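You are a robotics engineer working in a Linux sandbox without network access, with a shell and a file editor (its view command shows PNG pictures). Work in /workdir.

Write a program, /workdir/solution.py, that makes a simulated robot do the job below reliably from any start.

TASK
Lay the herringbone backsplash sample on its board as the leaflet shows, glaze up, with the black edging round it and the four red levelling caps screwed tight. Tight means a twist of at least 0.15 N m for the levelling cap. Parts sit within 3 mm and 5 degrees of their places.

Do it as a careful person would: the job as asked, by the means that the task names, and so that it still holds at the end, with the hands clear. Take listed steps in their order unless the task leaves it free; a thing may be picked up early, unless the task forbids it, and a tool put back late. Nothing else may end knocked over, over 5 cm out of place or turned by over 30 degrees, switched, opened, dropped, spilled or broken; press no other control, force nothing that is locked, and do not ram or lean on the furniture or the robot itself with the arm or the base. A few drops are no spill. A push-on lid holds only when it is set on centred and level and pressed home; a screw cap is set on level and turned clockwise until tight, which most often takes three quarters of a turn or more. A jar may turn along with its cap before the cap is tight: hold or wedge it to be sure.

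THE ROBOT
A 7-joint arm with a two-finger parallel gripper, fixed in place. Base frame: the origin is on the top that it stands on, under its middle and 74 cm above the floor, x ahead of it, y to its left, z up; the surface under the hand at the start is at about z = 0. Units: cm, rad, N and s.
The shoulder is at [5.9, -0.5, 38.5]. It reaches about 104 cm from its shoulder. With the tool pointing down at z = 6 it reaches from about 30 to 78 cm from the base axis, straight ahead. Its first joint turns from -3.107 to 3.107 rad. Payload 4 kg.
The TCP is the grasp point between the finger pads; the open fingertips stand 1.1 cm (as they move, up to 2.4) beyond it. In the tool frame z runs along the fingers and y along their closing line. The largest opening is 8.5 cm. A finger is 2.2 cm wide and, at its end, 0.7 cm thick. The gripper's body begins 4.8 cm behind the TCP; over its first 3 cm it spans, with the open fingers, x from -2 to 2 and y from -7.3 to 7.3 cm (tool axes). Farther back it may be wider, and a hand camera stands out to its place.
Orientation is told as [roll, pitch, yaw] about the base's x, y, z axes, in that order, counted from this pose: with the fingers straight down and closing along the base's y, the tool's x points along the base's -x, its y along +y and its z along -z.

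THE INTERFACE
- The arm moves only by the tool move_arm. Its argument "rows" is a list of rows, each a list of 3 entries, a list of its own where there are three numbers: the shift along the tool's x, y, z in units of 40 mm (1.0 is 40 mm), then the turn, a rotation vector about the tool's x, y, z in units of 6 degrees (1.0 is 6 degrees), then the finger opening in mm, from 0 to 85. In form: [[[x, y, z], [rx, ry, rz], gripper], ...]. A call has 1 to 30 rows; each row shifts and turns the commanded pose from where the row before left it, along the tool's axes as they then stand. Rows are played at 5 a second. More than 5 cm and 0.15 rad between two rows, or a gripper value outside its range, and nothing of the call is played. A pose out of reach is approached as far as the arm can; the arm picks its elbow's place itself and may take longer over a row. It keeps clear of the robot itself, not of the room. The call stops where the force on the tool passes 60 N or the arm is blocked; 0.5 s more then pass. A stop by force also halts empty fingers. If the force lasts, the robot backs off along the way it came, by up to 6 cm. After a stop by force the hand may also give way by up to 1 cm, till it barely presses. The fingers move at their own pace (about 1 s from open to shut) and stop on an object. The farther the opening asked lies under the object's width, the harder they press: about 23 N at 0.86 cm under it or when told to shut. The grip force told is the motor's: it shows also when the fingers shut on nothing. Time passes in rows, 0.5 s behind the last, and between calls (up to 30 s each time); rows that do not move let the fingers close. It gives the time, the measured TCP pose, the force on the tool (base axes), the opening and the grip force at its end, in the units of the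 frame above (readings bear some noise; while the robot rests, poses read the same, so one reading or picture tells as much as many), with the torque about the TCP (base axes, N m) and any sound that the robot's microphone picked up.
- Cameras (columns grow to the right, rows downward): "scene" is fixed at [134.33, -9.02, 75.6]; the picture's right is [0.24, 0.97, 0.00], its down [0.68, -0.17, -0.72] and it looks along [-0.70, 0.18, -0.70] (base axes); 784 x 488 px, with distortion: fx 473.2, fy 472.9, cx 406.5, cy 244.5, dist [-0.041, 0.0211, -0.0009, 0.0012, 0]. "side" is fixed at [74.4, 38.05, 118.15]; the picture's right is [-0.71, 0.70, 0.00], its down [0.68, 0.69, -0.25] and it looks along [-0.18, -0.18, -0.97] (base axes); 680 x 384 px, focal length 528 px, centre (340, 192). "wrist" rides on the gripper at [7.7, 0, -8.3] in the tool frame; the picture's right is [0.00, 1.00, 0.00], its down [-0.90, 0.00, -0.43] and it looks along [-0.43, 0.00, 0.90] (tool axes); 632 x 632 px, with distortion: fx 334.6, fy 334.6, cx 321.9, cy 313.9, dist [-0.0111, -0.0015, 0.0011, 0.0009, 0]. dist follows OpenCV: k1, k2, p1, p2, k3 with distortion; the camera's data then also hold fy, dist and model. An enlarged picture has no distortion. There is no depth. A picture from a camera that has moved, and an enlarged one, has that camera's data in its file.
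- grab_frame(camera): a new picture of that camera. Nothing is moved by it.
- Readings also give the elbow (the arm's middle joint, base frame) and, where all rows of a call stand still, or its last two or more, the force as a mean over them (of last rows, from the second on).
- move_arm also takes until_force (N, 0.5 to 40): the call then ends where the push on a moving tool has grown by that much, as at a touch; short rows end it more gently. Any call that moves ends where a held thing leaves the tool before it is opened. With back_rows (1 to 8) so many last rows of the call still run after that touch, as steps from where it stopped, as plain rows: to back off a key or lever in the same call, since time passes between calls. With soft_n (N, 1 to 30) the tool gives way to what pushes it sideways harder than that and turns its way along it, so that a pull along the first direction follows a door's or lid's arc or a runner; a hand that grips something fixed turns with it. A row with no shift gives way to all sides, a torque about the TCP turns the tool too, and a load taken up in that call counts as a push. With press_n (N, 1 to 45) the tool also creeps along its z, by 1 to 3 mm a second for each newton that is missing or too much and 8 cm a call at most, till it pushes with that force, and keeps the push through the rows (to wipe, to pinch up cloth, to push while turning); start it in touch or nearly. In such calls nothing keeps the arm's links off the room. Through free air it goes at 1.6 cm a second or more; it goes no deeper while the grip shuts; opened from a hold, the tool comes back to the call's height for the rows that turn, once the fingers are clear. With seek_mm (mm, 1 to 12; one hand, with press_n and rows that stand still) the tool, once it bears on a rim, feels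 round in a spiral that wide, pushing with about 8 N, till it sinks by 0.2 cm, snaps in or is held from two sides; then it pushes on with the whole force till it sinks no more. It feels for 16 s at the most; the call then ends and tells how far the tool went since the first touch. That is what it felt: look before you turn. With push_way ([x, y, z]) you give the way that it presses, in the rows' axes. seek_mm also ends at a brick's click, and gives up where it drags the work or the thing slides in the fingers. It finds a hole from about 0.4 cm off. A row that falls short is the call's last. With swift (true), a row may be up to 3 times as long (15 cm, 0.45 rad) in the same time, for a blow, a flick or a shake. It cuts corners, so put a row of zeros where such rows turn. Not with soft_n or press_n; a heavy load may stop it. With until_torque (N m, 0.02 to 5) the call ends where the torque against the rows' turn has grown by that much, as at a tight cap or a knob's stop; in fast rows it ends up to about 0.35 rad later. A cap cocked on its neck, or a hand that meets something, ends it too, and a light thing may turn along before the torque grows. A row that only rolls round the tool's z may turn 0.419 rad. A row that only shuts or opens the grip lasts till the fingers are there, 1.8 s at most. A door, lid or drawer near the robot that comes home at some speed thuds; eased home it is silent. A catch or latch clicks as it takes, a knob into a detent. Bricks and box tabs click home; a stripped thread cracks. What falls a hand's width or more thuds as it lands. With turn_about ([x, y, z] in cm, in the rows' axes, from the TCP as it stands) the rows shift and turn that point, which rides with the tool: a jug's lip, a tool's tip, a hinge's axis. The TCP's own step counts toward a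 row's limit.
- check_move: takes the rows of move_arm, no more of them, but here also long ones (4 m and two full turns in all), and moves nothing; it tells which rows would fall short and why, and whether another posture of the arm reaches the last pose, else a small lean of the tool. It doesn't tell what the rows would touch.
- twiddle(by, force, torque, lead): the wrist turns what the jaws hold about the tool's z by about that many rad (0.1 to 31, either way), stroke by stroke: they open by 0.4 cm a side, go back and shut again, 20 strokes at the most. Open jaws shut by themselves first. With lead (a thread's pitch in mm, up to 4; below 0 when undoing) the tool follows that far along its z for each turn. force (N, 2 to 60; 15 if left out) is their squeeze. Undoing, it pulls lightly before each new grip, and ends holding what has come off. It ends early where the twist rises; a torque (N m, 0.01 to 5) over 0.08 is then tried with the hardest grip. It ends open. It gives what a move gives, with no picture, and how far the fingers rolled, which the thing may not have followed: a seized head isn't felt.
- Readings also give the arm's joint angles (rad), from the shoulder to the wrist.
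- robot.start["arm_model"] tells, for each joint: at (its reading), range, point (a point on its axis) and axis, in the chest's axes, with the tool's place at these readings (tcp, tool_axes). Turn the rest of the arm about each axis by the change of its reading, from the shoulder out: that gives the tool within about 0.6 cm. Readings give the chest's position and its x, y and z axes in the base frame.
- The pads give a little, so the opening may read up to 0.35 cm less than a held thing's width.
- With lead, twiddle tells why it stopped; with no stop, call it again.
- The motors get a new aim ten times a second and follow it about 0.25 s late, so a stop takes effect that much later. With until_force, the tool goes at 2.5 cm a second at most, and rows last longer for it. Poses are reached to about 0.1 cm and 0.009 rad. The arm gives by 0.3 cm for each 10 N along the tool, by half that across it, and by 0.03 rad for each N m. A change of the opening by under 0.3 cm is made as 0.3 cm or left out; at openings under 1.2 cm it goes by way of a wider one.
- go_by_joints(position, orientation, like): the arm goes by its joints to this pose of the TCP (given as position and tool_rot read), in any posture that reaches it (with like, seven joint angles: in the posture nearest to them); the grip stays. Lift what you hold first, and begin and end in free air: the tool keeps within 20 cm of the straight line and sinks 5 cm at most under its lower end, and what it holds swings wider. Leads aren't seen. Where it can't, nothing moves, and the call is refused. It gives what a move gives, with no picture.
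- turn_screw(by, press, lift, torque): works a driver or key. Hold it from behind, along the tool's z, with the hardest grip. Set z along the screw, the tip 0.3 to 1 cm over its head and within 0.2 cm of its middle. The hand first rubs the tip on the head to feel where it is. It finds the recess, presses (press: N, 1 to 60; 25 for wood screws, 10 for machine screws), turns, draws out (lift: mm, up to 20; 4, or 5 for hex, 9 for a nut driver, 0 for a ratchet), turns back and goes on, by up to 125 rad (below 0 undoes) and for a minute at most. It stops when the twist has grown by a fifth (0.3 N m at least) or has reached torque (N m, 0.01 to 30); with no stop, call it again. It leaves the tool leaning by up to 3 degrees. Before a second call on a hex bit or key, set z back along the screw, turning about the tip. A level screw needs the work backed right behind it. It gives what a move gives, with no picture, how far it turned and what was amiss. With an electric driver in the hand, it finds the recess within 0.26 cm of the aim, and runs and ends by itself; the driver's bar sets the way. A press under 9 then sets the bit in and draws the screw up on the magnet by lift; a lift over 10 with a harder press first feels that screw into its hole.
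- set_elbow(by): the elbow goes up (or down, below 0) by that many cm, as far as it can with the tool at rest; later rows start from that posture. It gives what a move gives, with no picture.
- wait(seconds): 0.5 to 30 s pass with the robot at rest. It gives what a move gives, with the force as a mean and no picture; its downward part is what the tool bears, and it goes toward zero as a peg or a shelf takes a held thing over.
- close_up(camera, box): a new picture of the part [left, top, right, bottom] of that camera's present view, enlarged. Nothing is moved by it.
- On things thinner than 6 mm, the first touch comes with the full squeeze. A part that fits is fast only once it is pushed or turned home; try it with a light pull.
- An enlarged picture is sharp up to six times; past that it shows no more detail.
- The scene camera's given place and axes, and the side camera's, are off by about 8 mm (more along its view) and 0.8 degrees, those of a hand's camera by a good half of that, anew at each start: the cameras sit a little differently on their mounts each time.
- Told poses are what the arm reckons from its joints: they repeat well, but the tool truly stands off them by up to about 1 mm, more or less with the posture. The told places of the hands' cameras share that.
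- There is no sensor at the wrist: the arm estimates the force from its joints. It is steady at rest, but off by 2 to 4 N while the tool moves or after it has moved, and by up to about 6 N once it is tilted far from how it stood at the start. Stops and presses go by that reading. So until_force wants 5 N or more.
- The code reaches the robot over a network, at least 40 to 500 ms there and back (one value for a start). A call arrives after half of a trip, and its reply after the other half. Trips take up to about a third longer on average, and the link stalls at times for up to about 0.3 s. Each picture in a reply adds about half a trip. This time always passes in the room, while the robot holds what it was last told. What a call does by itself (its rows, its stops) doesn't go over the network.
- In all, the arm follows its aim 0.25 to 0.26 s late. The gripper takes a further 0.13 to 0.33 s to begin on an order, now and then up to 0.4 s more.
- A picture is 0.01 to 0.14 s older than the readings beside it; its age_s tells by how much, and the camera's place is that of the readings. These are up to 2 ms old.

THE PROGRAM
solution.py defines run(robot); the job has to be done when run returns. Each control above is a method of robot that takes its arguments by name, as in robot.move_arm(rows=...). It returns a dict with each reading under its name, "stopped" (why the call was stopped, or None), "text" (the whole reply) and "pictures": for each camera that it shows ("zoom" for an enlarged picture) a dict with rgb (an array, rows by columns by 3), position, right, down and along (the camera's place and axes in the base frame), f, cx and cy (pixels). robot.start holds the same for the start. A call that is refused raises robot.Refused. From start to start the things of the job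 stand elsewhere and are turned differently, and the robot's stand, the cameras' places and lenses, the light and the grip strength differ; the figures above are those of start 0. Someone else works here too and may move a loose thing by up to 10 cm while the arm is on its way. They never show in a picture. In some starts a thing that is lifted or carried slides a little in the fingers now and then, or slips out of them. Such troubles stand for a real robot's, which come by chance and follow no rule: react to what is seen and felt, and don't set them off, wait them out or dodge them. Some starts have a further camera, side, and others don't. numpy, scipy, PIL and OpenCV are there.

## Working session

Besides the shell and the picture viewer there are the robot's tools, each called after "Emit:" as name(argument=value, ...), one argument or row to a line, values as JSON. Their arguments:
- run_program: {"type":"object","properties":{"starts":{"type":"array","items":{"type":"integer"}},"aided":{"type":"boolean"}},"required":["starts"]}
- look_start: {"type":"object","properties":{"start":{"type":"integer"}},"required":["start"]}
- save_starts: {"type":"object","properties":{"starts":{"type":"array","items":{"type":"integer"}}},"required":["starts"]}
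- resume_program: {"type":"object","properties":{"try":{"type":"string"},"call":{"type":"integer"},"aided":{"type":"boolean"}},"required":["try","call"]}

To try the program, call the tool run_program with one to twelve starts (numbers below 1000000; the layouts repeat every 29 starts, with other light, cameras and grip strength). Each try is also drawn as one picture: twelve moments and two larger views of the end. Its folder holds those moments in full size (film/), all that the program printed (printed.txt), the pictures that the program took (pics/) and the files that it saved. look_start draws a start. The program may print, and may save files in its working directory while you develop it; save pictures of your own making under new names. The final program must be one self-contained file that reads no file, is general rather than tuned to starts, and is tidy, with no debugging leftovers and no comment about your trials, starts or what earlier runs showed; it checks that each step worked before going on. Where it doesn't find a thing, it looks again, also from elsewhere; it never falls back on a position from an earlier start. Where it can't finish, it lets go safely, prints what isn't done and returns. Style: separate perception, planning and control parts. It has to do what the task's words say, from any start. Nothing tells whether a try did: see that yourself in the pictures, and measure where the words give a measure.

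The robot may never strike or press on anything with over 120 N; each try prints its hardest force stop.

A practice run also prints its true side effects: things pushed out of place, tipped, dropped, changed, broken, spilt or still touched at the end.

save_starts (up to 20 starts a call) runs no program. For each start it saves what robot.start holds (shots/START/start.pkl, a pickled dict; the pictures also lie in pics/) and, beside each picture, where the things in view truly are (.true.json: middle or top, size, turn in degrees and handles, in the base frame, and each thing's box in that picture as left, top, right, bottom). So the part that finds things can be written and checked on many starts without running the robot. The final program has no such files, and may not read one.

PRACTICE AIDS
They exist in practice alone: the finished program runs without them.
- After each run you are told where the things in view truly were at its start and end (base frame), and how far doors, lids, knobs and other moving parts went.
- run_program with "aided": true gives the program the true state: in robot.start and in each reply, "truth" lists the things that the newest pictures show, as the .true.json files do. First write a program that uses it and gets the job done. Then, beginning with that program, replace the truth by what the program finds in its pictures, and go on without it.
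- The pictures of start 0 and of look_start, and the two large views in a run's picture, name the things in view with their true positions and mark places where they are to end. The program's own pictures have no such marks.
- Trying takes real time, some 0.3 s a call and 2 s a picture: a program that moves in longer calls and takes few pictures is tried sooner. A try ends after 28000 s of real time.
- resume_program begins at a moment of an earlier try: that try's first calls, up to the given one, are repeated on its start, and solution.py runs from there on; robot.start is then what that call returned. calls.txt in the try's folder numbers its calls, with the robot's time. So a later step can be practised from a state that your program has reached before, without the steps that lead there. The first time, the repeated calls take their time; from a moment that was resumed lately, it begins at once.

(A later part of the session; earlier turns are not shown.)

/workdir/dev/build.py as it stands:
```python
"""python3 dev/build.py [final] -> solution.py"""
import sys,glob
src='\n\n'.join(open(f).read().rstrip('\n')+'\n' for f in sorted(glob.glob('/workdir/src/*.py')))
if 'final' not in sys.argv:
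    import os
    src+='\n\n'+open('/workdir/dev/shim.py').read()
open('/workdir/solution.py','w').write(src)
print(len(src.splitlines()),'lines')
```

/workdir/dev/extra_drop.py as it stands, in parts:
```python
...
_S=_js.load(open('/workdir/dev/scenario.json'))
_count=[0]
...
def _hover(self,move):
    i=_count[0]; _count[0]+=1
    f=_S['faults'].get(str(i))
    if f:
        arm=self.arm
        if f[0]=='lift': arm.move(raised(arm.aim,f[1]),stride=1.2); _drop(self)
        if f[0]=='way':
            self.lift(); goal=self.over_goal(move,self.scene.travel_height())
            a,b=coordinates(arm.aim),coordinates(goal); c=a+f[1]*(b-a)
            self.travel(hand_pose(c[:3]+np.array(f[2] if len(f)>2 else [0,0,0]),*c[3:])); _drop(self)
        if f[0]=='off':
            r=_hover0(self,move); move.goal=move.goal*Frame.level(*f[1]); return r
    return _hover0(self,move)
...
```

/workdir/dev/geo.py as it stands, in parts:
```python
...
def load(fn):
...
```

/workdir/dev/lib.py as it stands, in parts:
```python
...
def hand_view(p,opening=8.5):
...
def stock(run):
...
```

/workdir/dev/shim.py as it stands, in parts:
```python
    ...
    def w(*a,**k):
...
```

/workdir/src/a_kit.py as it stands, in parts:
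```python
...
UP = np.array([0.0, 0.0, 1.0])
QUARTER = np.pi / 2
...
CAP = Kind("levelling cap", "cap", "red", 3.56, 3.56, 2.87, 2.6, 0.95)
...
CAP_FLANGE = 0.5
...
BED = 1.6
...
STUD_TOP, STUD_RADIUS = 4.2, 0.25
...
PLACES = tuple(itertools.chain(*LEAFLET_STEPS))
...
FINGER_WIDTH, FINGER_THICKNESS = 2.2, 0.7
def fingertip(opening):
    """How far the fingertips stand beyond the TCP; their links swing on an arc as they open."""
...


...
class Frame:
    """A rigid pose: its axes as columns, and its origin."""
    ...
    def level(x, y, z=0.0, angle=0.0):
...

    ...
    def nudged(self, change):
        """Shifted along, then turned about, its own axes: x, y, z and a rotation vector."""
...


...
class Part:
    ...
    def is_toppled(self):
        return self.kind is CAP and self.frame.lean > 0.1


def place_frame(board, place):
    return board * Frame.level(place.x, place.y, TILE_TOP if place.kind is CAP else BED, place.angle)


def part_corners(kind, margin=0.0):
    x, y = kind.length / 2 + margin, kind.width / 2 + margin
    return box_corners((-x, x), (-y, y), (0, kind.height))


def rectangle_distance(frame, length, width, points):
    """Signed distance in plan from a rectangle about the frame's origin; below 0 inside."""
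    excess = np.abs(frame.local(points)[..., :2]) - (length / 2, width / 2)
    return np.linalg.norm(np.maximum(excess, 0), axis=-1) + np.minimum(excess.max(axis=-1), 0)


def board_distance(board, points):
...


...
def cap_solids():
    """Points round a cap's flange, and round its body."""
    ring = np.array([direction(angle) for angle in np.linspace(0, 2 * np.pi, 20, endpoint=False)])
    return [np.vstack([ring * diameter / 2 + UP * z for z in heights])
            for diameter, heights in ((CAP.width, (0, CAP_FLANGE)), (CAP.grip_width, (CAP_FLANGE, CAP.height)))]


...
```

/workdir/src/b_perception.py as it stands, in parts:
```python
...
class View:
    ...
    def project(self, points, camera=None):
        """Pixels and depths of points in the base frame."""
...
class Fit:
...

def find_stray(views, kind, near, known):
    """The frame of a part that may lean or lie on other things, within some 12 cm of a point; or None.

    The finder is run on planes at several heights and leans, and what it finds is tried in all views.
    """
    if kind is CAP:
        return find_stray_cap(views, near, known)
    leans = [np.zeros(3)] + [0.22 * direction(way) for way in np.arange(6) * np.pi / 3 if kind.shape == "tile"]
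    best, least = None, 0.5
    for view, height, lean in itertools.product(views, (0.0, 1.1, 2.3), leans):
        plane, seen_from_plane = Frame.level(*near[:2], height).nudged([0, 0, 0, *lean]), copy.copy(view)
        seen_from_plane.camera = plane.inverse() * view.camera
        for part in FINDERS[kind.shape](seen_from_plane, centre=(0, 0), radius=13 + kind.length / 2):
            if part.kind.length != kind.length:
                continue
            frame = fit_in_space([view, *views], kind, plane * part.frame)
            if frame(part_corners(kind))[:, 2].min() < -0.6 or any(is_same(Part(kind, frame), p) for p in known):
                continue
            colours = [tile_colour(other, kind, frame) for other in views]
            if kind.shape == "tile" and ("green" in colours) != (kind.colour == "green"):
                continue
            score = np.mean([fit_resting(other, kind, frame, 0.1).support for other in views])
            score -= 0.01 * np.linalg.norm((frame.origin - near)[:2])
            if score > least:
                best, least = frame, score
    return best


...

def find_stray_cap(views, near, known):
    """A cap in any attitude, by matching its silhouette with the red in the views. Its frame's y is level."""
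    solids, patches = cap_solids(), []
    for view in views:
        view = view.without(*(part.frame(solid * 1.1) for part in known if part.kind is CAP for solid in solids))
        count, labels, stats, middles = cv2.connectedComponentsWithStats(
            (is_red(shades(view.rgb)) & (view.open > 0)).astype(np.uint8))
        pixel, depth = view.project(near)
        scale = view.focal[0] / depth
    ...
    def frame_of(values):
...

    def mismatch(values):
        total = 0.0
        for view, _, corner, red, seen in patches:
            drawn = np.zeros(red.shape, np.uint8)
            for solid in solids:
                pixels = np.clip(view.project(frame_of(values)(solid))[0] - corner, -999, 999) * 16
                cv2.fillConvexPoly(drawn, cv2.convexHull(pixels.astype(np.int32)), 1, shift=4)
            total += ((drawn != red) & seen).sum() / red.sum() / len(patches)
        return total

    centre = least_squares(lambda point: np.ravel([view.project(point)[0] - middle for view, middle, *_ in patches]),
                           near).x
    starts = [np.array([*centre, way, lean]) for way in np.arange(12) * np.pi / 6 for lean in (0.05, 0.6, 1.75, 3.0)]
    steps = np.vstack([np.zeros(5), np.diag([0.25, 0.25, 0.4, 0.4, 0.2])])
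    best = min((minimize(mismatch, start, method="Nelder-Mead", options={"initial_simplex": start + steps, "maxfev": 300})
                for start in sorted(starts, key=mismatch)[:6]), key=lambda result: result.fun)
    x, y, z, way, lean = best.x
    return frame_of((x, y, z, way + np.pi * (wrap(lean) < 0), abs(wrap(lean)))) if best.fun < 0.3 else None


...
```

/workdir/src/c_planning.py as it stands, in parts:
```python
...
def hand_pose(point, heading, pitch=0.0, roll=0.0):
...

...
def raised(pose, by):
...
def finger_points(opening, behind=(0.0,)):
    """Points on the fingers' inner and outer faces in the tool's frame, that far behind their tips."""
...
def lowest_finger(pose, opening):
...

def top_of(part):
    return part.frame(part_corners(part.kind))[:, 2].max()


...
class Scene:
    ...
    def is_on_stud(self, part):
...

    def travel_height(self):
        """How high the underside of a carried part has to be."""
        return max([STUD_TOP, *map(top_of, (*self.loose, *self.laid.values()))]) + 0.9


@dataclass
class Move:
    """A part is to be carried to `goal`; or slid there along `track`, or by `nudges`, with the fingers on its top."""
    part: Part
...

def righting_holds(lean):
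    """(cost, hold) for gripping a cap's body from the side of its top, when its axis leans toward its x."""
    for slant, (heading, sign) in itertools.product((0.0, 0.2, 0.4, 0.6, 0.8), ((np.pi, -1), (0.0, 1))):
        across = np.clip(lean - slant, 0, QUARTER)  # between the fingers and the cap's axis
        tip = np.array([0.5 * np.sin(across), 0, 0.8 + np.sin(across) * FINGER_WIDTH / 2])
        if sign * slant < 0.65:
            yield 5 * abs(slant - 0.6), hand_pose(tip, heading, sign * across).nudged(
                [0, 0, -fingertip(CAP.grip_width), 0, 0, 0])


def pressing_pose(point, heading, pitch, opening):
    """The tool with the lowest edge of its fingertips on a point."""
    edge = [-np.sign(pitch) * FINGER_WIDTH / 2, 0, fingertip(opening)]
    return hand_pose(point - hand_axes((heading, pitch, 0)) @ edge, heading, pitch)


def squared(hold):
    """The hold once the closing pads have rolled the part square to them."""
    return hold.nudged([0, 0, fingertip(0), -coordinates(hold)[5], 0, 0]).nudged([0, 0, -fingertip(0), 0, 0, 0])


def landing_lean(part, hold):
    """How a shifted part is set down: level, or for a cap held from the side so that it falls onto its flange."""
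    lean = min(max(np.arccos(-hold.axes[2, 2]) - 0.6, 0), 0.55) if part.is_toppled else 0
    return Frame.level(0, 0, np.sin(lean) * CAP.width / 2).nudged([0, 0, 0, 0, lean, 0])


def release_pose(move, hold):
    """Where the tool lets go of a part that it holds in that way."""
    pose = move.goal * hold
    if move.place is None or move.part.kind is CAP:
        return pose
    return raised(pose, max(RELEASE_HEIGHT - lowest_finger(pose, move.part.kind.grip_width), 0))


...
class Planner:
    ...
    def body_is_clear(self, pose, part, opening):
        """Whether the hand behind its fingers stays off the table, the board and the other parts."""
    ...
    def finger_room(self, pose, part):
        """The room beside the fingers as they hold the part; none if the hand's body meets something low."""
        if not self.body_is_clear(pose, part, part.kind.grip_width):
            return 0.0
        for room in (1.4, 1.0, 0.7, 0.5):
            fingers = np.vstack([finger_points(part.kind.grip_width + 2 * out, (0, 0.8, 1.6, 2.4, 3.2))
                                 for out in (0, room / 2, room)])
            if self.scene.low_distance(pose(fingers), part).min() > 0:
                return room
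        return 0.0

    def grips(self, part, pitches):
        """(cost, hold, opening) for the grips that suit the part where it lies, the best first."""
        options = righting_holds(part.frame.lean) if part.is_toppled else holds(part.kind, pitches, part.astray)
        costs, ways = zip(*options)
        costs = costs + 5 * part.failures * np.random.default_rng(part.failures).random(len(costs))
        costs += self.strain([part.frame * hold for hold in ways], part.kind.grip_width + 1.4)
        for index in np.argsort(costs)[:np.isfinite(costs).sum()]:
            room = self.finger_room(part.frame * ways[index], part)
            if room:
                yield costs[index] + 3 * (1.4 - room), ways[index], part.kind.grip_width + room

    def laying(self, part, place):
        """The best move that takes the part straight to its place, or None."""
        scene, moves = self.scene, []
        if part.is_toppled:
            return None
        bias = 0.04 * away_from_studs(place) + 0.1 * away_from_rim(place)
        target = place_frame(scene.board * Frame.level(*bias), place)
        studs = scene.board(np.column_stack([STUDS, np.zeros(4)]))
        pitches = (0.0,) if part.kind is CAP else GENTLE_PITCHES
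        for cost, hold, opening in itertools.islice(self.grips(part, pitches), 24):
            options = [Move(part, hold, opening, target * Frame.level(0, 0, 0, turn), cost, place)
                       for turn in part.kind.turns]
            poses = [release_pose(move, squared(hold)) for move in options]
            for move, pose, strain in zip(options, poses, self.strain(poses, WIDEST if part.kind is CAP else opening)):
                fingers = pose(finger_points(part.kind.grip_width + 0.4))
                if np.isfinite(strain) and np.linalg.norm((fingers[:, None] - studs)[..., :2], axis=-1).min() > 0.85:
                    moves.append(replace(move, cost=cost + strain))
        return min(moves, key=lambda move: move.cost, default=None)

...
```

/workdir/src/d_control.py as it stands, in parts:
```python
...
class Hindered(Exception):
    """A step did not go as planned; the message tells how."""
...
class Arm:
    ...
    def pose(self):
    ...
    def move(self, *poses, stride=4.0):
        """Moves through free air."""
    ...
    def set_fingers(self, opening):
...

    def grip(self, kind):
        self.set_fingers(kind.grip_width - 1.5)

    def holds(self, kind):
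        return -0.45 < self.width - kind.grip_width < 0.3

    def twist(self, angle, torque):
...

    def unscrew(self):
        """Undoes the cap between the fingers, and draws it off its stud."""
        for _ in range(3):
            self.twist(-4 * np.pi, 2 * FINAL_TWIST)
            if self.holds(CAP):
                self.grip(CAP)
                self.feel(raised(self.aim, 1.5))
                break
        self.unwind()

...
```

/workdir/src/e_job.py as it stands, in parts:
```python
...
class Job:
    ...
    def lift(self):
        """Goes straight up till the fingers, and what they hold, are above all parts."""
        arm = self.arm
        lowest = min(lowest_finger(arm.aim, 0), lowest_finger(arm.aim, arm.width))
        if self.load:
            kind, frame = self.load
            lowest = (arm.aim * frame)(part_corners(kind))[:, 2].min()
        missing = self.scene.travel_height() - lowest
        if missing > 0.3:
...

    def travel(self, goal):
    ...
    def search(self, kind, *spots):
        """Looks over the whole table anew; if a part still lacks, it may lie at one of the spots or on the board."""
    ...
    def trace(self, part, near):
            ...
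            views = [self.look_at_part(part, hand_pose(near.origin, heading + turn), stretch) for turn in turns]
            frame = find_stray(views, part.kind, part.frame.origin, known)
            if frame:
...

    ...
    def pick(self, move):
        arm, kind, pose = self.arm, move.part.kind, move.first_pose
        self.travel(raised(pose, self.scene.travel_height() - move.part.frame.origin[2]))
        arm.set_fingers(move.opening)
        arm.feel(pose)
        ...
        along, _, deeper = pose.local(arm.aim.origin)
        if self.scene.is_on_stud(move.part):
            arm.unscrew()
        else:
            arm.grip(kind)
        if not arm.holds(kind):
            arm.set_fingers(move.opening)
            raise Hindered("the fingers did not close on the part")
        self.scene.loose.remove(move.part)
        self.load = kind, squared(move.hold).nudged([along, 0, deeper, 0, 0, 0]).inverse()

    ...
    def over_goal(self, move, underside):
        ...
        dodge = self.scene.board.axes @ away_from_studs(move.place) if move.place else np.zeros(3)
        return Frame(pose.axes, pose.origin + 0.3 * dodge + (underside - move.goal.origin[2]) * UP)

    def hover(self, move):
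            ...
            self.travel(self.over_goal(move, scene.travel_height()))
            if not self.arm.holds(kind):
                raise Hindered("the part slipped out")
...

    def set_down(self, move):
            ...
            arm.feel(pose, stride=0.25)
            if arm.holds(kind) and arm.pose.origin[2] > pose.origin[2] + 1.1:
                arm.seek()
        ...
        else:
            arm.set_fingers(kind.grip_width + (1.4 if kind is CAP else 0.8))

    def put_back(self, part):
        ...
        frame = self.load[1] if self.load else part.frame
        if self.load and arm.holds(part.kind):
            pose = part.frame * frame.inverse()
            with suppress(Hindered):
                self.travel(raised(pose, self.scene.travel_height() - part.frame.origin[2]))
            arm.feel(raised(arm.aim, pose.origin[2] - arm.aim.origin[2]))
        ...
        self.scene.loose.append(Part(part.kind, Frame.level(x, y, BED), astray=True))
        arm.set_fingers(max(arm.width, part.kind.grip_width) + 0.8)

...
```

View /workdir/runs/020_start2908/film.png

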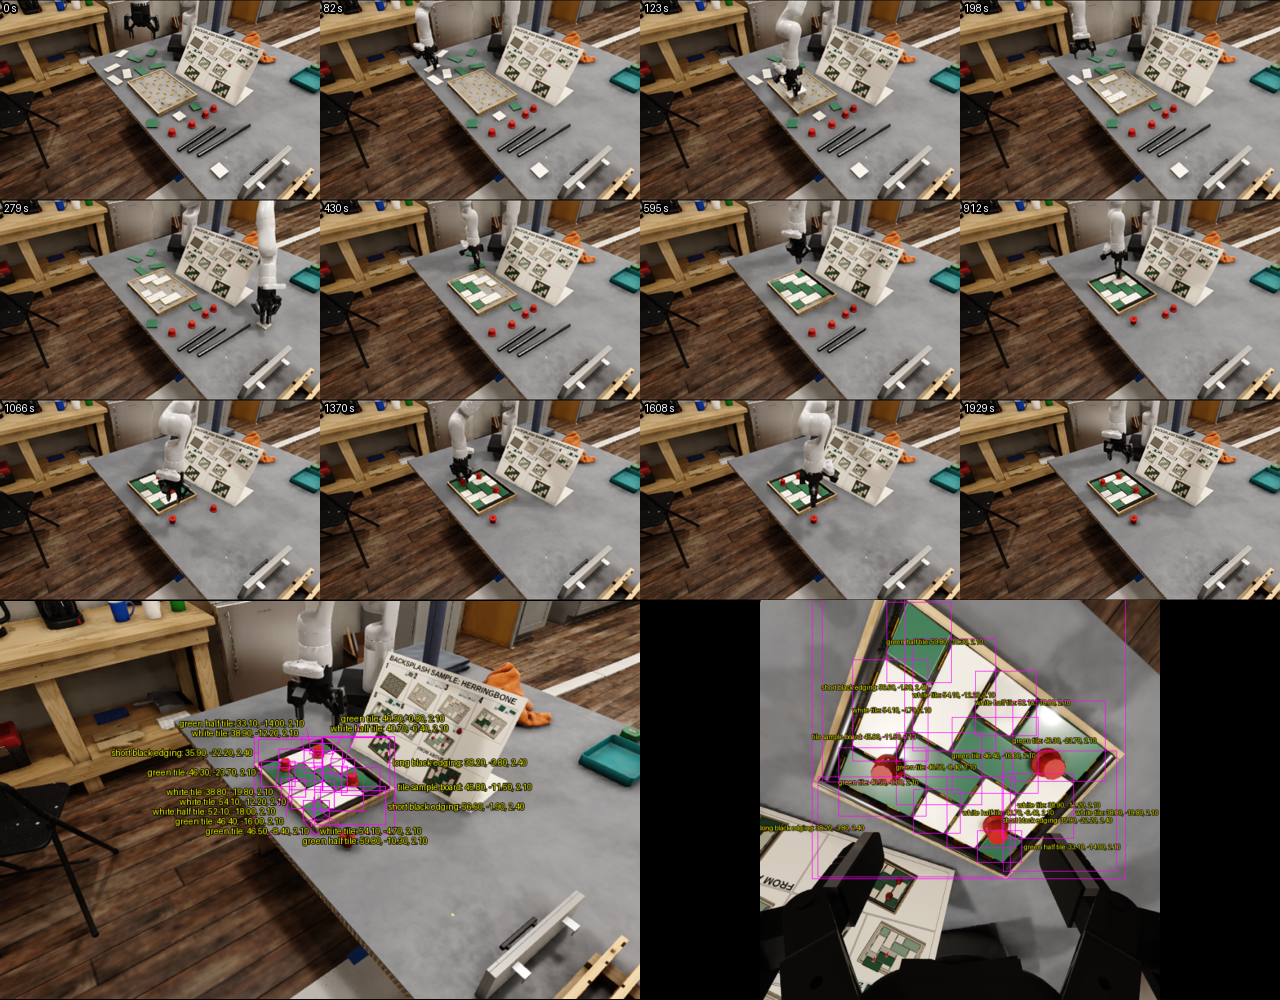

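```bash
cd /workdir && cp -r src src_019 && python3 - <<'E'
import re
def sub(p,old,new,n=1):
    s=open(p).read(); assert s.count(old)>=1,(p,old); 
    if n==1: assert s.count(old)==1,(p,old,s.count(old))
    open(p,'w').write(s.replace(old,new))
A,B,C,D,E=['src/'+f for f in ('a_kit.py','b_perception.py','c_planning.py','d_control.py','e_job.py')]
sub(A,'''        return self.kind is CAP and self.frame.lean > 0.1
''','''        return self.kind is CAP and self.frame.lean > 0.1

    @property
    def is_upturned(self):
        return self.kind is CAP and self.frame.lean > 2.4

    @property
    def grip_width(self):
        """An upturned cap is taken by its flange."""
        return CAP.width if self.is_upturned else self.kind.grip_width
''')
sub(A,'''def rectangle_distance(''','''def heights(kind, frame):
    """Of the corners of the box round a part."""
    return frame(part_corners(kind))[:, 2]


def rectangle_distance(''')
sub(A,'''    return [np.vstack([ring * diameter / 2 + UP * z for z in heights])
            for diameter, heights in''','''    return [np.vstack([ring * diameter / 2 + UP * z for z in ends])
            for diameter, ends in''')
# perception
sub(B,'def find_stray(views, kind, near, known):','def find_stray(views, kind, near, known, board):')
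sub(B,'return find_stray_cap(views, near, known)','return find_stray_cap(views, near, known, board)')
sub(B,'def find_stray_cap(views, near, known):','def find_stray_cap(views, near, known, board):')
sub(B,"if frame(part_corners(kind))[:, 2].min() < -0.6 or any(","if heights(kind, frame).min() < -0.6 or any(")
sub(B,'''        total = 0.0
        for view, _, corner, red, seen in patches:
            drawn = np.zeros(red.shape, np.uint8)
            for solid in solids:
                pixels = np.clip(view.project(frame_of(values)(solid))[0] - corner, -999, 999) * 16
''','''        placed = [frame_of(values)(solid) for solid in solids]
        lowest = np.vstack(placed)[:, 2].min()
        total = 0.05 * abs(lowest - (np.clip(lowest, BED, STUD_TOP) if on_board else 0))
        for view, _, corner, red, seen in patches:
            drawn = np.zeros(red.shape, np.uint8)
            for solid in placed:
                pixels = np.clip(view.project(solid)[0] - corner, -999, 999) * 16
''')
sub(B,'''    starts = [np.array([*centre, way, lean]) for way in np.arange(12) * np.pi / 6 for lean in (0.05, 0.6, 1.75, 3.0)]
    steps = np.vstack([np.zeros(5), np.diag([0.25, 0.25, 0.4, 0.4, 0.2])])
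    best = min((minimize(mismatch, start, method="Nelder-Mead", options={"initial_simplex": start + steps, "maxfev": 300})
                for start in sorted(starts, key=mismatch)[:6]), key=lambda result: result.fun)
''','''    on_board = board_distance(board, centre) < 0.5
    starts = [[np.array([*centre[:2], centre[2] - 0.9 * (lean > 2.4), way, lean]) for way in CAP.turns]
              for lean in (0.05, 0.6, 1.75, 3.1)]
    steps = np.vstack([np.zeros(5), np.diag([0.25, 0.25, 0.4, 0.4, 0.2])])
    best = min((minimize(mismatch, start, method="Nelder-Mead", options=dict(initial_simplex=start + steps, maxfev=300))
                for group in starts for start in sorted(group, key=mismatch)[:2]), key=lambda result: result.fun)
''')
# planning
sub(C,'''def top_of(part):
    return part.frame(part_corners(part.kind))[:, 2].max()
''','''def top_of(part):
    return heights(part.kind, part.frame).max()
''')
s=open(C).read()
old=s[s.index('def righting_holds(lean):'):s.index('def pressing_pose')]
sub(C,old,'''def righting_holds(cap):
    """(cost, hold) for gripping a toppled cap, whose axis leans toward its x, from the side of its top."""
    for slant, (heading, sign) in itertools.product((0.0, 0.2, 0.4, 0.6, 0.8), ((np.pi, -1), (0.0, 1))):
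        across = cap.frame.lean - slant  # between the fingers and the cap's axis
        if cap.is_upturned:
            tip = np.array([np.sin(across), 0, CAP_FLANGE / 2 - np.cos(across)])
        else:
            across = np.clip(across, 0, QUARTER)
            tip = np.array([0.5 * np.sin(across), 0, 0.8 + np.sin(across) * FINGER_WIDTH / 2])
        if sign * slant < 0.65:
            yield 5 * abs(slant - 0.6), hand_pose(tip, heading, sign * across).nudged(
                [0, 0, -fingertip(cap.grip_width), 0, 0, 0])


''')
s=open(C).read()
old=s[s.index('def squared(hold):'):s.index('def release_pose')]
sub(C,old,'''def squared(hold):
    """The hold once the closing pads have rolled the part square to them."""
    roll = np.arcsin(hold.axes[2, 1])
    return hold.nudged([0, 0, fingertip(0), roll, 0, 0]).nudged([0, 0, -fingertip(0), 0, 0, 0])


def landing_lean(part, hold):
    """How a shifted part is set down: level; or so that a cap falls from its head to its side, or to its flange."""
    if not part.is_toppled:
        return Frame.level(0, 0)
    lean = np.clip(np.arccos(-hold.axes[2, 2]) - 0.6, 0, 2.1 if part.is_upturned else 0.55)
    frame = Frame.level(0, 0).nudged([0, 0, 0, 0, lean, 0])
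    return raised(frame, -frame(np.vstack(cap_solids()))[:, 2].min())


''')
sub(C,"if not self.body_is_clear(pose, part, part.kind.grip_width):","if not self.body_is_clear(pose, part, part.grip_width):")
sub(C,"finger_points(part.kind.grip_width + 2 * out,","finger_points(part.grip_width + 2 * out,")
sub(C,"righting_holds(part.frame.lean) if","righting_holds(part) if")
sub(C,"for hold in ways], part.kind.grip_width + 1.4)","for hold in ways], part.grip_width + 1.4)")
sub(C,"ways[index], part.kind.grip_width + room","ways[index], part.grip_width + room")
sub(C,"finger_points(part.kind.grip_width + 0.4)","finger_points(part.grip_width + 0.4)")
sub(C,"lowest_finger(pose, move.part.kind.grip_width), 0))","lowest_finger(pose, move.part.grip_width), 0))")
sub(C,'''    def travel_height(self):
        """How high the underside of a carried part has to be."""
        return max([STUD_TOP, *map(top_of, (*self.loose, *self.laid.values()))]) + 0.9
''','''    def travel_height(self):
        """How high the underside of a carried part has to be."""
        return max([STUD_TOP, *map(top_of, (*self.loose, *self.laid.values()))]) + 0.9

    def above(self, pose, part):
        """The tool's pose at a part, raised as far as that part has to be for travel."""
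        return raised(pose, self.travel_height() - heights(part.kind, part.frame).min())
''')
# control
sub(D,'''    def grip(self, kind):
        self.set_fingers(kind.grip_width - 1.5)

    def holds(self, kind):
        return -0.45 < self.width - kind.grip_width < 0.3
''','''    def grip(self, part):
        self.set_fingers(part.grip_width - 1.5)

    def holds(self, part):
        return -0.45 < self.width - part.grip_width < 0.3
''')
sub(D,'def unscrew(self):','def unscrew(self, cap):')
sub(D,'''            if self.holds(CAP):
                self.grip(CAP)''','''            if self.holds(cap):
                self.grip(cap)''')
# job
sub(E,'''            kind, frame = self.load
            lowest = (arm.aim * frame)(part_corners(kind))[:, 2].min()
''','''            kind, frame = self.load
            lowest = heights(kind, arm.aim * frame).min()
''')
sub(E,"find_stray(views, part.kind, part.frame.origin, known)","find_stray(views, part.kind, part.frame.origin, known, scene.board)")
sub(E,'''        arm, kind, pose = self.arm, move.part.kind, move.first_pose
        self.travel(raised(pose, self.scene.travel_height() - move.part.frame.origin[2]))
''','''        arm, part, pose = self.arm, move.part, move.first_pose
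        self.travel(self.scene.above(pose, part))
''')
sub(E,'''        if self.scene.is_on_stud(move.part):
            arm.unscrew()
        else:
            arm.grip(kind)
        if not arm.holds(kind):
            arm.set_fingers(move.opening)
            raise Hindered("the fingers did not close on the part")
        self.scene.loose.remove(move.part)
        self.load = kind, squared''','''        if self.scene.is_on_stud(part):
            arm.unscrew(part)
        else:
            arm.grip(part)
        if not arm.holds(part):
            arm.set_fingers(move.opening)
            raise Hindered("the fingers did not close on the part")
        self.scene.loose.remove(part)
        self.load = part.kind, squared''')
sub(E,'''        return Frame(pose.axes, pose.origin + 0.3 * dodge + (underside - move.goal.origin[2]) * UP)
''','''        rise = underside - heights(move.part.kind, move.goal).min()
        return Frame(pose.axes, pose.origin + 0.3 * dodge + rise * UP)
''')
sub(E,"if not self.arm.holds(kind):","if not self.arm.holds(move.part):")
sub(E,"if arm.holds(kind) and arm.pose","if arm.holds(move.part) and arm.pose")
sub(E,"        if not arm.holds(kind):\n            raise Hindered(\"the part slipped out\")","        if not arm.holds(move.part):\n            raise Hindered(\"the part slipped out\")")
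sub(E,"arm.set_fingers(kind.grip_width + (1.4 if","arm.set_fingers(move.part.grip_width + (1.4 if")
sub(E,"if self.load and arm.holds(part.kind):","if self.load and arm.holds(part):")
sub(E,"self.travel(raised(pose, self.scene.travel_height() - part.frame.origin[2]))","self.travel(self.scene.above(pose, part))")
sub(E,"max(arm.width, part.kind.grip_width)","max(arm.width, part.grip_width)")
E
grep -n "holds(\|grip(" src/*.py | grep -v "def "; cat dev/lib.py; cat dev/t13.py
```

```text
src/c_planning.py:344:        options = righting_holds(part) if part.is_toppled else holds(part.kind, pitches, part.astray)
src/c_planning.py:376:        poses = [frame * hold for cost, hold in holds(part.kind, (0.0,)) if cost == 0]
src/d_control.py:170:            if self.holds(cap):
src/d_control.py:171:                self.grip(cap)
src/e_job.py:243:            arm.grip(part)
src/e_job.py:244:        if not arm.holds(part):
src/e_job.py:277:            if not self.arm.holds(move.part):
src/e_job.py:298:            if arm.holds(move.part) and arm.pose.origin[2] > pose.origin[2] + 1.1:
src/e_job.py:302:        if not arm.holds(move.part):
src/e_job.py:317:        if self.load and arm.holds(part):
import glob,sys,time
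sys.path.insert(0,'/workdir/dev')
for _f in sorted(glob.glob('/workdir/src/*.py')): exec(compile(open(_f).read(),_f,'exec'))
import geo,truth
NAMES={'white tile':WHITE,'green tile':GREEN,'white half tile':WHITE_HALF,'green half tile':GREEN_HALF,'long black edging':LONG_EDGING,'short black edging':SHORT_EDGING}
def true_parts(s):
    out=[]
    for t in truth.things(s%29):
        if t['name'] in NAMES: out.append(Part(NAMES[t['name']],Frame.level(*t['centre'][:2],0,np.radians(t['yaw']))))
    return out
def true_board(s):
    t=[t for t in truth.things(s%29) if 'board' in t['name']][0]
    return Frame.level(*t['centre'][:2],0,np.radians(t['yaw']))*Frame.level(*-RIM_MIDDLE)
def hand_view(p,opening=8.5):
    v=View(p)
    mount=Frame(np.column_stack([[0,1,0],[-.9029,0,-.4298],[-.4298,0,.9029]]),np.array([7.7,0,-8.35]))
    v.tool=v.told*mount.inverse()
    return v.without(*[v.tool(s) for s in hand_solids(opening)])
def fs(f): return '(%.2f %.2f %.2f | %.1f)'%(*f.origin,np.degrees(f.angle))
import pickle,re,os
def run_views(run):
    """n -> View (calibrated, hand masked) for the wrist pictures of a run"""
    d=f'/workdir/runs/{run}'; st=sorted(glob.glob(d+'/stock*.pkl')); err=pickle.load(open(st[0],'rb'))['error'] if st else np.zeros(6)
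    calls=[(int(m[1]),float(m[2])) for m in re.finditer(r'#(\d+) pic wrist w([\d.]+)',open(d+'/log.txt').read())]
    files=[f for f in sorted(glob.glob(d+'/pics/*_wrist.png'),key=lambda f:int(os.path.basename(f).split('_')[0])) if not os.path.basename(f).startswith('000')]
    class Lazy(dict):
        def __missing__(self,n):
            i=[c[0] for c in calls].index(n); v=hand_view(geo.load(files[i]),calls[i][1]); v.camera=v.told.nudged(err); v.n=n; return v
    L=Lazy(); L.ns=[c[0] for c in calls]; L.widths=dict(calls); assert len(files)==len(calls),(len(files),len(calls)); return L
def stock(run):
    s=pickle.load(open(sorted(glob.glob(f'/workdir/runs/{run}/stock*.pkl'),key=lambda f:int(re.findall(r'\d+',f)[-1]))[0],'rb'))
    K={k.name:k for k in (*TILES,LONG_EDGING,SHORT_EDGING,CAP)}
    return Frame(**s['board']),Frame(**s['leaflet']),[Part(K[n],Frame(**f)) for n,f in s['loose']],s
def draw_fit(view,kind,frame,size=300,pad=1.2):
    eye=frame.local(view.camera.origin); P=cap_outline(eye) if kind is CAP else box_outline(kind,eye)
    c=view.project(frame(part_corners(kind,pad)))[0]; lo,hi=c.min(0),c.max(0); z=size/(hi-lo).max()
    M=np.array([[z,0,-lo[0]*z],[0,z,-lo[1]*z]]); im=view.rgb*(0.6+0.4*(view.open[...,None]>0))
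    im=cv2.warpAffine(im.astype(np.uint8)[...,::-1].copy(),M,(size,size),flags=cv2.INTER_CUBIC)
    for pts,_ in P:
        for u in view.project(frame(pts[[0,3,6]]))[0]: cv2.circle(im,tuple(np.rint((u-lo)*z).astype(int).tolist()),1,(255,0,255),-1)
    return im
from t5 import *
for s in (0,3):
  st,sc=scene_of(s); pl=Planner(Linkage(st),sc)
  print('board',fs(sc.board),'leaflet',fs(sc.leaflet))
  cap=[p for p in sc.loose if p.kind is CAP][0]
  tile=min([p for p in sc.loose if p.kind in (WHITE,GREEN)],key=lambda p:abs(np.linalg.norm(p.frame.origin)-52)); sc.loose.remove(tile); x,y,_=tile.frame.origin
  for (x,y,z) in ((x,y,0),(*sc.board([0,-3,0])[:2],2.6)):
   print(x,y,z)
   for way in np.arange(0,6.28,.8):
    for lean in (1.78,):
      cap.frame=Frame.level(x,y,z+1.5,way).nudged([0,0,0,0,lean,0]).nudged([0,0,-1.3,0,0,0]); cap.astray=True
      t=time.time(); m=pl.next_move(PLACES[-1])
      if m and m.part is cap: print('%.1f %.1f'%(way,lean),coordinates(m.first_pose).round(2),'low %.2f'%lowest_finger(m.first_pose,2.6),coordinates(m.goal*m.hold).round(2),'lean %.2f low %.2f'%(m.goal.lean,lowest_finger(m.goal*m.hold,2.6)),'%.1fs'%(time.time()-t))
      else: print(way,lean,None)
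```

```bash
cd /workdir/dev && ls ../runs/020_start2908/pics | head -5; ls ../runs/020_start2908/pics | grep -c wrist.png; grep -c 'pic wrist' ../runs/020_start2908/log.txt
cat > t25.py <<'E'
from lib import *
import re
run='020_start2908'; d=f'/workdir/runs/{run}'
board,leaf,loose,st=stock('019_start2908')
L=open(d+'/log.txt').read().split('\n')
calls=[(int(m[1]),float(m[2])) for m in re.finditer(r'#(\d+) pic wrist w([\d.]+)','\n'.join(L))]
files=sorted(glob.glob(d+'/pics/*_wrist.png'),key=lambda f:int(os.path.basename(f).split('_')[0]))[-len(calls):]
def view(n):
    i=[c[0] for c in calls].index(n); v=hand_view(geo.load(files[i]),calls[i][1]); v.camera=v.told.nudged(st['error']); return v
pics=[];near=None;k=0
for l in L:
    m=re.search(r'#(\d+) pic wrist',l)
    if m: pics.append(int(m[1]))
    if '= find_stray' in l:
        p=np.array([float(x) for x in re.findall(r'-?\d+\.\d+',l)[:3]])
        t=time.time(); f=find_stray_cap([view(n) for n in pics[-2:]],p,[],board)
        print(pics[-2:],l.strip()[17:],'=>',f and (f.origin.round(2),round(f.lean,2)),'%.1fs'%(time.time()-t)); k+=1
        if k>17: break
E
python3 t25.py
sed -i 's/for lean in (1.78,)/for lean in (1.78,3.1)/; s/for s in (0,3)/for s in (0,)/; s/np.arange(0,6.28,.8)/np.arange(0,6.28,1.1)/' t13.py; python3 t13.py
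```

```text
425_wrist.json
425_wrist.png
427_wrist.json
427_wrist.png
429_wrist.json
164
162
[35, 38] <69.01 -1.43 3.05 h-1.25 p-0.10 r0.00> => (array([69.03, -1.37,  3.04]), 2.98) 0.5s
[64, 66] (68.84 -1.45 2.18|25.1 lean0.263) => (array([68.94, -1.4 ,  2.91]), 3.11) 0.5s
[75, 77] <68.64 -1.90 3.01 h0.56 p-0.03 r0.00> => (array([68.62, -1.9 ,  2.98]), 3.1) 0.5s
[92, 94] (68.50 -1.96 2.22|17.8 lean0.294) => (array([68.63, -1.92,  2.92]), 3.1) 0.5s
[96, 98] (49.62 -2.06 3.13|42.4 lean0.487) => (array([49.62, -2.06,  3.13]), 0.49) 0.4s
[111, 113] <68.64 -1.91 3.06 h-1.21 p-0.02 r0.00> => (array([68.64, -1.91,  2.95]), 3.11) 0.4s
[115, 117] (57.30 5.76 0.11|97.2 lean0.005) => (array([5.732e+01, 5.740e+00, 3.000e-02]), 0.02) 0.4s
[130, 132] (68.49 -1.94 2.21|18.6 lean0.301) => (array([68.63, -1.91,  2.94]), 3.09) 0.5s
[134, 136] (48.80 -5.48 2.28|121.6 lean0.008) => (array([48.79, -5.48,  2.22]), 0.01) 0.4s
[160, 162] <68.62 -1.92 2.85 h0.73 p-0.04 r0.00> => (array([68.62, -1.92,  2.88]), 3.12) 0.5s
[177, 179] (68.55 -2.02 2.25|59.8 lean0.275) => (array([68.64, -1.88,  3.06]), 3.09) 0.5s
[181, 184] (55.86 15.81 0.09|98.6 lean0.041) => (array([55.86, 15.81,  0.08]), 0.04) 0.5s
[193, 195] <68.38 -1.73 3.22 h-1.57 p-0.05 r0.00> => (array([68.43, -1.62,  3.13]), 2.74) 0.5s
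[221, 223] (68.24 -1.83 2.24|21.6 lean0.288) => (array([68.34, -1.79,  2.92]), 3.13) 0.5s
[232, 234] <68.34 -1.43 3.02 h-1.91 p-0.02 r0.00> => (array([68.34, -1.43,  2.95]), 3.13) 0.5s
[255, 258] <68.34 -1.37 3.09 h1.74 p-0.01 r0.00> => (array([68.36, -1.39,  2.96]), 3.11) 0.5s
[279, 281] <68.34 -1.37 3.11 h1.90 p-0.02 r-0.00> => (array([68.34, -1.37,  3.08]), 3.12) 0.5s
[302, 305] <68.33 -1.39 2.97 h2.31 p-0.06 r0.00> => (array([68.36, -1.4 ,  2.96]), 3.09) 0.5s
board (53.62 17.52 0.00 | 139.0) leaflet (45.62 -2.23 0.00 | 43.1)
63.9 -11.5 0
0.0 1.8 [ 64.88 -11.5    3.21   0.    -0.21   0.  ] low 0.66 [ 66.11 -11.2    3.53  -0.52   1.02   0.  ] lean 0.55 low 1.35 0.3s
0.0 3.1 [ 64.36 -11.5    3.73   0.    -0.4    0.  ] low 1.12 [ 65.34 -11.5    3.51   0.     0.6    0.  ] lean 2.10 low 0.93 0.3s
1.1 1.8 [64.69 -9.94  2.9   1.1  -0.6   0.  ] low 0.32 [ 67.3  -12.68   4.15   1.1    0.63   0.  ] lean 0.55 low 1.59 0.3s
1.1 3.1 [ 64.21 -10.89   3.61   1.1   -0.6    0.  ] low 1.03 [ 65.65 -11.98   3.14   1.1    0.6    0.  ] lean 1.90 low 0.56 0.3s
2.2 1.8 [ 62.87 -10.09   2.9   -0.94   0.6    0.  ] low 0.32 [ 66.65 -12.58   4.15  -1.47  -0.63   0.  ] lean 0.55 low 1.59 0.3s
2.2 3.1 [ 63.5  -10.95   3.61  -0.94   0.6    0.  ] low 1.03 [ 65.98 -12.03   3.14  -1.47  -0.6    0.  ] lean 1.90 low 0.56 0.3s
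3.3 1.8 [ 62.53 -11.72   3.08   0.16   0.4    0.  ] low 0.47 [ 67.28 -10.97   3.88   1.21  -0.83   0.  ] lean 0.55 low 1.46 0.3s
3.3 3.1 [ 63.45 -11.57   3.73   0.16   0.4    0.  ] low 1.12 [ 66.14 -11.01   3.51   1.21  -0.6    0.  ] lean 2.10 low 0.93 0.3s
4.4 1.8 [ 63.47 -12.82   3.08   1.26   0.4    0.  ] low 0.47 [ 66.4  -11.96   3.88   1.26  -0.83   0.  ] lean 0.55 low 1.46 0.3s
4.4 3.1 [ 63.76 -11.94   3.73   1.26   0.4   -0.  ] low 1.12 [ 66.07 -10.96   3.51   1.26  -0.6    0.  ] lean 2.10 low 0.93 0.3s
5.5 1.8 [ 64.88 -12.48   3.08  -0.78  -0.4    0.  ] low 0.47 [ 64.75 -12.36   3.88  -0.78   0.83   0.  ] lean 0.55 low 1.46 0.3s
5.5 3.1 [ 64.22 -11.82   3.73  -0.78  -0.4    0.  ] low 1.12 [ 63.5  -11.1    3.51  -0.78   0.6    0.  ] lean 2.10 low 0.93 0.3s
55.5914331645125 19.78110284187995 2.6
0.0 1.8 [57.34 19.78  5.5   0.   -0.6   0.  ] low 2.92 [64.27 29.78  4.15  0.    0.63  0.  ] lean 0.55 low 1.59 0.3s
0.0 3.1 [56.27 19.78  6.21  0.   -0.6   0.  ] low 3.63 [59.05 33.78  3.14  0.    0.6   0.  ] lean 1.90 low 0.56 0.3s
1.1 1.8 [56.38 21.34  5.5   1.1  -0.6   0.  ] low 2.92 [64.99 28.6   4.15  1.1   0.63  0.  ] lean 0.55 low 1.59 0.3s
1.1 3.1 [55.9  20.39  6.21  1.1  -0.6   0.  ] low 3.63 [63.34 29.3   3.14  1.1   0.6   0.  ] lean 1.90 low 0.56 0.3s
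2.2 1.8 [54.56 21.19  5.5  -0.94  0.6   0.  ] low 2.92 [64.37 30.71  4.15 -0.94 -0.63  0.  ] lean 0.55 low 1.59 0.3s
2.2 3.1 [55.19 20.33  6.21 -0.94  0.6   0.  ] low 3.63 [63.91 29.34  3.14 -0.94 -0.6   0.  ] lean 1.90 low 0.56 0.3s
3.3 1.8 [53.87 19.51  5.5   0.16  0.6   0.  ] low 2.92 [60.88 31.94  4.15 -0.89 -0.63 -0.  ] lean 0.55 low 1.59 0.3s
3.3 3.1 [54.92 19.67  6.21  0.16  0.6   0.  ] low 3.63 [63.95 29.41  3.14 -0.89 -0.6   0.  ] lean 1.90 low 0.56 0.3s
4.4 1.8 [55.05 18.12  5.5   1.26  0.6   0.  ] low 2.92 [59.97 33.04  4.15  1.78 -0.63  0.  ] lean 0.55 low 1.59 0.3s
4.4 3.1 [55.38 19.13  6.21  1.26  0.6   0.  ] low 3.63 [63.51 30.31  3.14  1.78 -0.6   0.  ] lean 1.90 low 0.56 0.3s
5.5 1.8 [56.83 18.55  5.5  -0.78 -0.6   0.  ] low 2.92 [64.65 28.72  4.15 -0.78  0.63  0.  ] lean 0.55 low 1.59 0.3s
5.5 3.1 [56.08 19.3   6.21 -0.78 -0.6   0.  ] low 3.63 [65.21 28.16  3.14 -0.78  0.6  -0.  ] lean 1.90 low 0.56 0.3s
```

```bash
cd /workdir && cat > dev/scenario.json <<'E'
{"base":"019_start2908","laid":15,"upto":18,"faults":{"0":["way",0.3],"4":["way",0.35],"8":["off",[0.7,0,0,0]]}}
E
python3 dev/build.py
```

```text
2300 lines
```

Emit:
resume_program(
  try="019_start2908",
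  call=379,
)

```text
start 2908: the program ran to its end; ended at 1332 s after 166 calls; force stops 0; side effects: none; picture: runs/021_start2908/film.png
truly, at the start (base frame, cm): tile sample board middle [45.8, -11.6, 2.1], turned 45.0 degrees; white half tile middle [90.9, 18.8, 0.5], turned -135.0 degrees; white tile middle [40.2, -40.2, 0.5], turned 55.0 degrees; white tile middle [7.8, -46.7, 0.5], turned 166.0 degrees; white tile middle [32.5, -35.1, 0.5], turned 24.0 degrees; white tile middle [27.3, -46.7, 0.5], turned 147.0 degrees; white half tile middle [64.5, 0.8, 0.5], turned 48.0 degrees; green tile middle [28.3, -27.1, 0.5], turned 47.0 degrees; green half tile middle [56.5, 8.1, 0.5], turned 33.0 degrees; green tile middle [13.9, -35.4, 0.5], turned -117.0 degrees; green tile middle [20.9, -18.5, 0.5], turned 115.0 degrees; green half tile middle [71.2, -10.9, 0.5], turned -171.0 degrees; green tile middle [2.9, -26.2, 0.5], turned -5.0 degrees; short black edging middle [76.4, 10.0, 0.8], turned 46.0 degrees; short black edging middle [76.7, 14.3, 0.8], turned 45.0 degrees; long black edging middle [75.5, 21.9, 0.8], turned 42.0 degrees
truly, at the end (base frame, cm): tile sample board middle [45.8, -11.6, 2.1], turned 45.0 degrees; white half tile middle [40.8, -6.4, 2.1], turned 135.0 degrees; white tile middle [54.1, -4.7, 2.1], turned 135.0 degrees; white tile middle [54.1, -12.3, 2.1], turned 135.0 degrees; white tile middle [38.9, -12.2, 2.1], turned -46.0 degrees; white tile middle [38.8, -19.8, 2.1], turned 134.0 degrees; white half tile middle [52.1, -18.0, 2.1], turned 44.0 degrees; green tile middle [46.4, -16.1, 2.1], turned -136.0 degrees; green half tile middle [33.1, -14.0, 2.1], turned -44.0 degrees; green tile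 middle [46.3, -23.7, 2.1], turned 45.0 degrees; green tile middle [46.5, -8.5, 2.1], turned -135.0 degrees; green half tile middle [59.8, -10.4, 2.1], turned 134.0 degrees; green tile middle [46.6, -0.8, 2.1], turned 45.0 degrees; short black edging middle [35.9, -22.2, 2.4], turned 45.0 degrees; short black edging middle [56.6, -1.9, 2.4], turned 44.0 degrees; long black edging middle [38.2, -3.8, 2.4], turned 134.0 degrees
Not done: levelling cap at (8.1, -5.4) on the board
```

```bash
cd /workdir; python3 dev/brief.py -a 021_start2908; grep -n -E 'DROP|> carry|find_stray|! |= touch' runs/021_start2908/log.txt | cut -c1-220
```

```text
== 021_start2908 t1332 SWEEP 
#19 t734 cap at (-8.1, 5.4): L PUTBACK !#32[staged drop] TRACE#32 stray <68.70 -0.28 3.00 h-2.47 p-0.11 r0.00> M TRACE#47 stray <67.56 -1.27 1.88 h-2.44 p-1.38 r-0.00> M TRACE#64 stray (66.42 -1.59 0.04|76.3 lean0.020) L twNone tw6.21 tw0.17 tw0.00 0.017 
#95 t996 cap at (8.1, 5.4): L PUTBACK !#108[staged drop] TRACE#108 stray (57.38 7.31 0.03|49.2 lean0.018) L twNone tw6.37 twNone tw0.01 0.027 
#134 t1176 cap at (-8.1, -5.4): L twNone tw6.03 tw0.01 tw0.00 0.007
36: > carry  LAY levelling cap(75.62 -1.19 -0.00|0.0) hold<0.00 0.00 3.32 h0.00 p-0.00 r0.00> o4.0 -> (36.95 -14.15 2.60|-15.4) c0.1
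45:  DROP at <64.09 -4.96 8.38 h-0.09 p0.00 r-0.00>
50: ! carry staged drop
58:  = find_stray  -> <68.70 -0.28 3.00 h-2.47 p-0.11 r0.00> 
61: > carry  SHIFT levelling cap<68.70 -0.28 3.00 h-2.47 p-0.11 r0.00>* hold(-0.40 0.00 -0.97|-180.0 lean0.315) o5.0 -> <68.70 -0.28 2.57 h-2.47 p-1.04 r0.00> c52.7
84:  = find_stray  -> <67.56 -1.27 1.88 h-2.44 p-1.38 r-0.00> 
87: > carry  SHIFT levelling cap<67.56 -1.27 1.88 h-2.44 p-1.38 r-0.00>* hold<-1.87 0.00 1.92 h0.00 p1.56 r0.00> o4.0 -> (67.56 -1.27 0.93|40.4 lean0.550) c52.7
110:  = find_stray  -> (66.42 -1.59 0.04|76.3 lean0.020) 
120: > carry  LAY levelling cap(69.60 7.05 -0.00|0.0) hold<0.00 0.00 3.32 h0.00 p-0.00 r0.00> o4.0 -> (36.95 -14.15 2.60|-15.4) c0.2
151:   = touch -> 0.017 
174: > carry  LAY levelling cap(62.13 13.10 -0.00|0.0) hold<0.00 0.00 3.32 h0.00 p-0.00 r0.00> o4.0 -> (48.52 -2.79 2.60|-15.4) c0.4
183:  DROP at <57.32 7.66 9.59 h-0.09 p-0.00 r0.00>
188: ! carry staged drop
195:  = find_stray  -> (57.38 7.31 0.03|49.2 lean0.018) 
199: > carry  LAY levelling cap(57.36 7.30 -0.00|49.2) hold<0.00 0.00 3.32 h-0.52 p-0.00 r0.00> o4.0 -> (48.52 -2.79 2.60|14.6) c0.4
230:   = touch -> 0.027 
255: > carry  LAY levelling cap(66.37 -1.58 -0.00|76.3) hold<0.00 0.00 3.32 h-1.57 p-0.00 r0.00> o4.0 -> (44.53 -21.85 2.60|74.5) c0.4
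286:   = touch -> 0.007 
```

```bash
cd /workdir && python3 - <<'E'
p='dev/extra_drop.py'; s=open(p).read()
s=s.replace("""    i=_count[0]; _count[0]+=1
    f=_S['faults'].get(str(i))
""","""    q=_S['faults'].get(str(PLACES.index(move.place))) if move.place else None
    f=q.pop(0) if q else None
""")
open(p,'w').write(s)
E
cp dev/extra_drop.py dev/extra.py
cat > dev/scenario.json <<'E'
{"base":"019_start2908","laid":12,"upto":17,"faults":{"12":[["lift",4],["way",0.65]],"13":[["way",0.8],["way",1.0,[0.5,1.5,0]]],"14":[["way",0.5]],"15":[["off",[0.55,0,0,0]]],"16":[["off",[0.0,1.1,0,0]]]}}
E
python3 dev/build.py; sed -n 288,292p runs/019_start2908/calls.txt
```

```text
2300 lines
288 539.7 s move_arm
289 541.6 s move_arm
290 541.9 s grab_frame
291 545.2 s move_arm
292 545.5 s grab_frame
```

Emit:
resume_program(
  try="019_start2908",
  call=290,
)

```text
start 2908: the program ran to its end; ended at 1317 s after 302 calls; force stops 0; side effects: none; picture: runs/022_start2908/film.png
truly, at the start (base frame, cm): tile sample board middle [45.8, -11.6, 2.1], turned 45.0 degrees; white half tile middle [90.9, 18.8, 0.5], turned -135.0 degrees; white tile middle [40.2, -40.2, 0.5], turned 55.0 degrees; white tile middle [7.8, -46.7, 0.5], turned 166.0 degrees; white tile middle [32.5, -35.1, 0.5], turned 24.0 degrees; white tile middle [27.3, -46.7, 0.5], turned 147.0 degrees; white half tile middle [64.5, 0.8, 0.5], turned 48.0 degrees; green tile middle [28.3, -27.1, 0.5], turned 47.0 degrees; green half tile middle [56.5, 8.1, 0.5], turned 33.0 degrees; green tile middle [13.9, -35.4, 0.5], turned -117.0 degrees; green tile middle [20.9, -18.5, 0.5], turned 115.0 degrees; green half tile middle [71.2, -10.9, 0.5], turned -171.0 degrees; green tile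 middle [2.9, -26.2, 0.5], turned -5.0 degrees; short black edging middle [76.4, 10.0, 0.8], turned 46.0 degrees; short black edging middle [76.7, 14.3, 0.8], turned 45.0 degrees; long black edging middle [75.5, 21.9, 0.8], turned 42.0 degrees
truly, at the end (base frame, cm): tile sample board middle [45.8, -11.6, 2.1], turned 45.0 degrees; white half tile middle [40.7, -6.5, 2.1], turned 135.0 degrees; white tile middle [54.1, -4.7, 2.1], turned 135.0 degrees; white tile middle [54.1, -12.3, 2.1], turned 135.0 degrees; white tile middle [38.8, -12.2, 2.1], turned -46.0 degrees; white tile middle [38.8, -19.8, 2.1], turned 134.0 degrees; white half tile middle [52.1, -18.0, 2.1], turned 44.0 degrees; green tile middle [46.4, -16.1, 2.1], turned -136.0 degrees; green half tile middle [33.1, -14.1, 2.1], turned -44.0 degrees; green tile middle [46.3, -23.7, 2.1], turned 45.0 degrees; green tile middle [46.5, -8.5, 2.1], turned -135.0 degrees; green half tile middle [59.8, -10.4, 2.1], turned 134.0 degrees; green tile middle [46.5, -0.8, 2.1], turned 45.0 degrees; short black edging middle [36.1, -22.3, 2.4], turned 45.0 degrees; short black edging middle [56.4, -1.9, 2.3], turned -141.0 degrees; long black edging middle [38.1, -3.9, 2.4], turned 135.0 degrees
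Not done: levelling cap at (-8.1, -5.4) on the board
Not done: levelling cap at (8.1, -5.4) on the board
```

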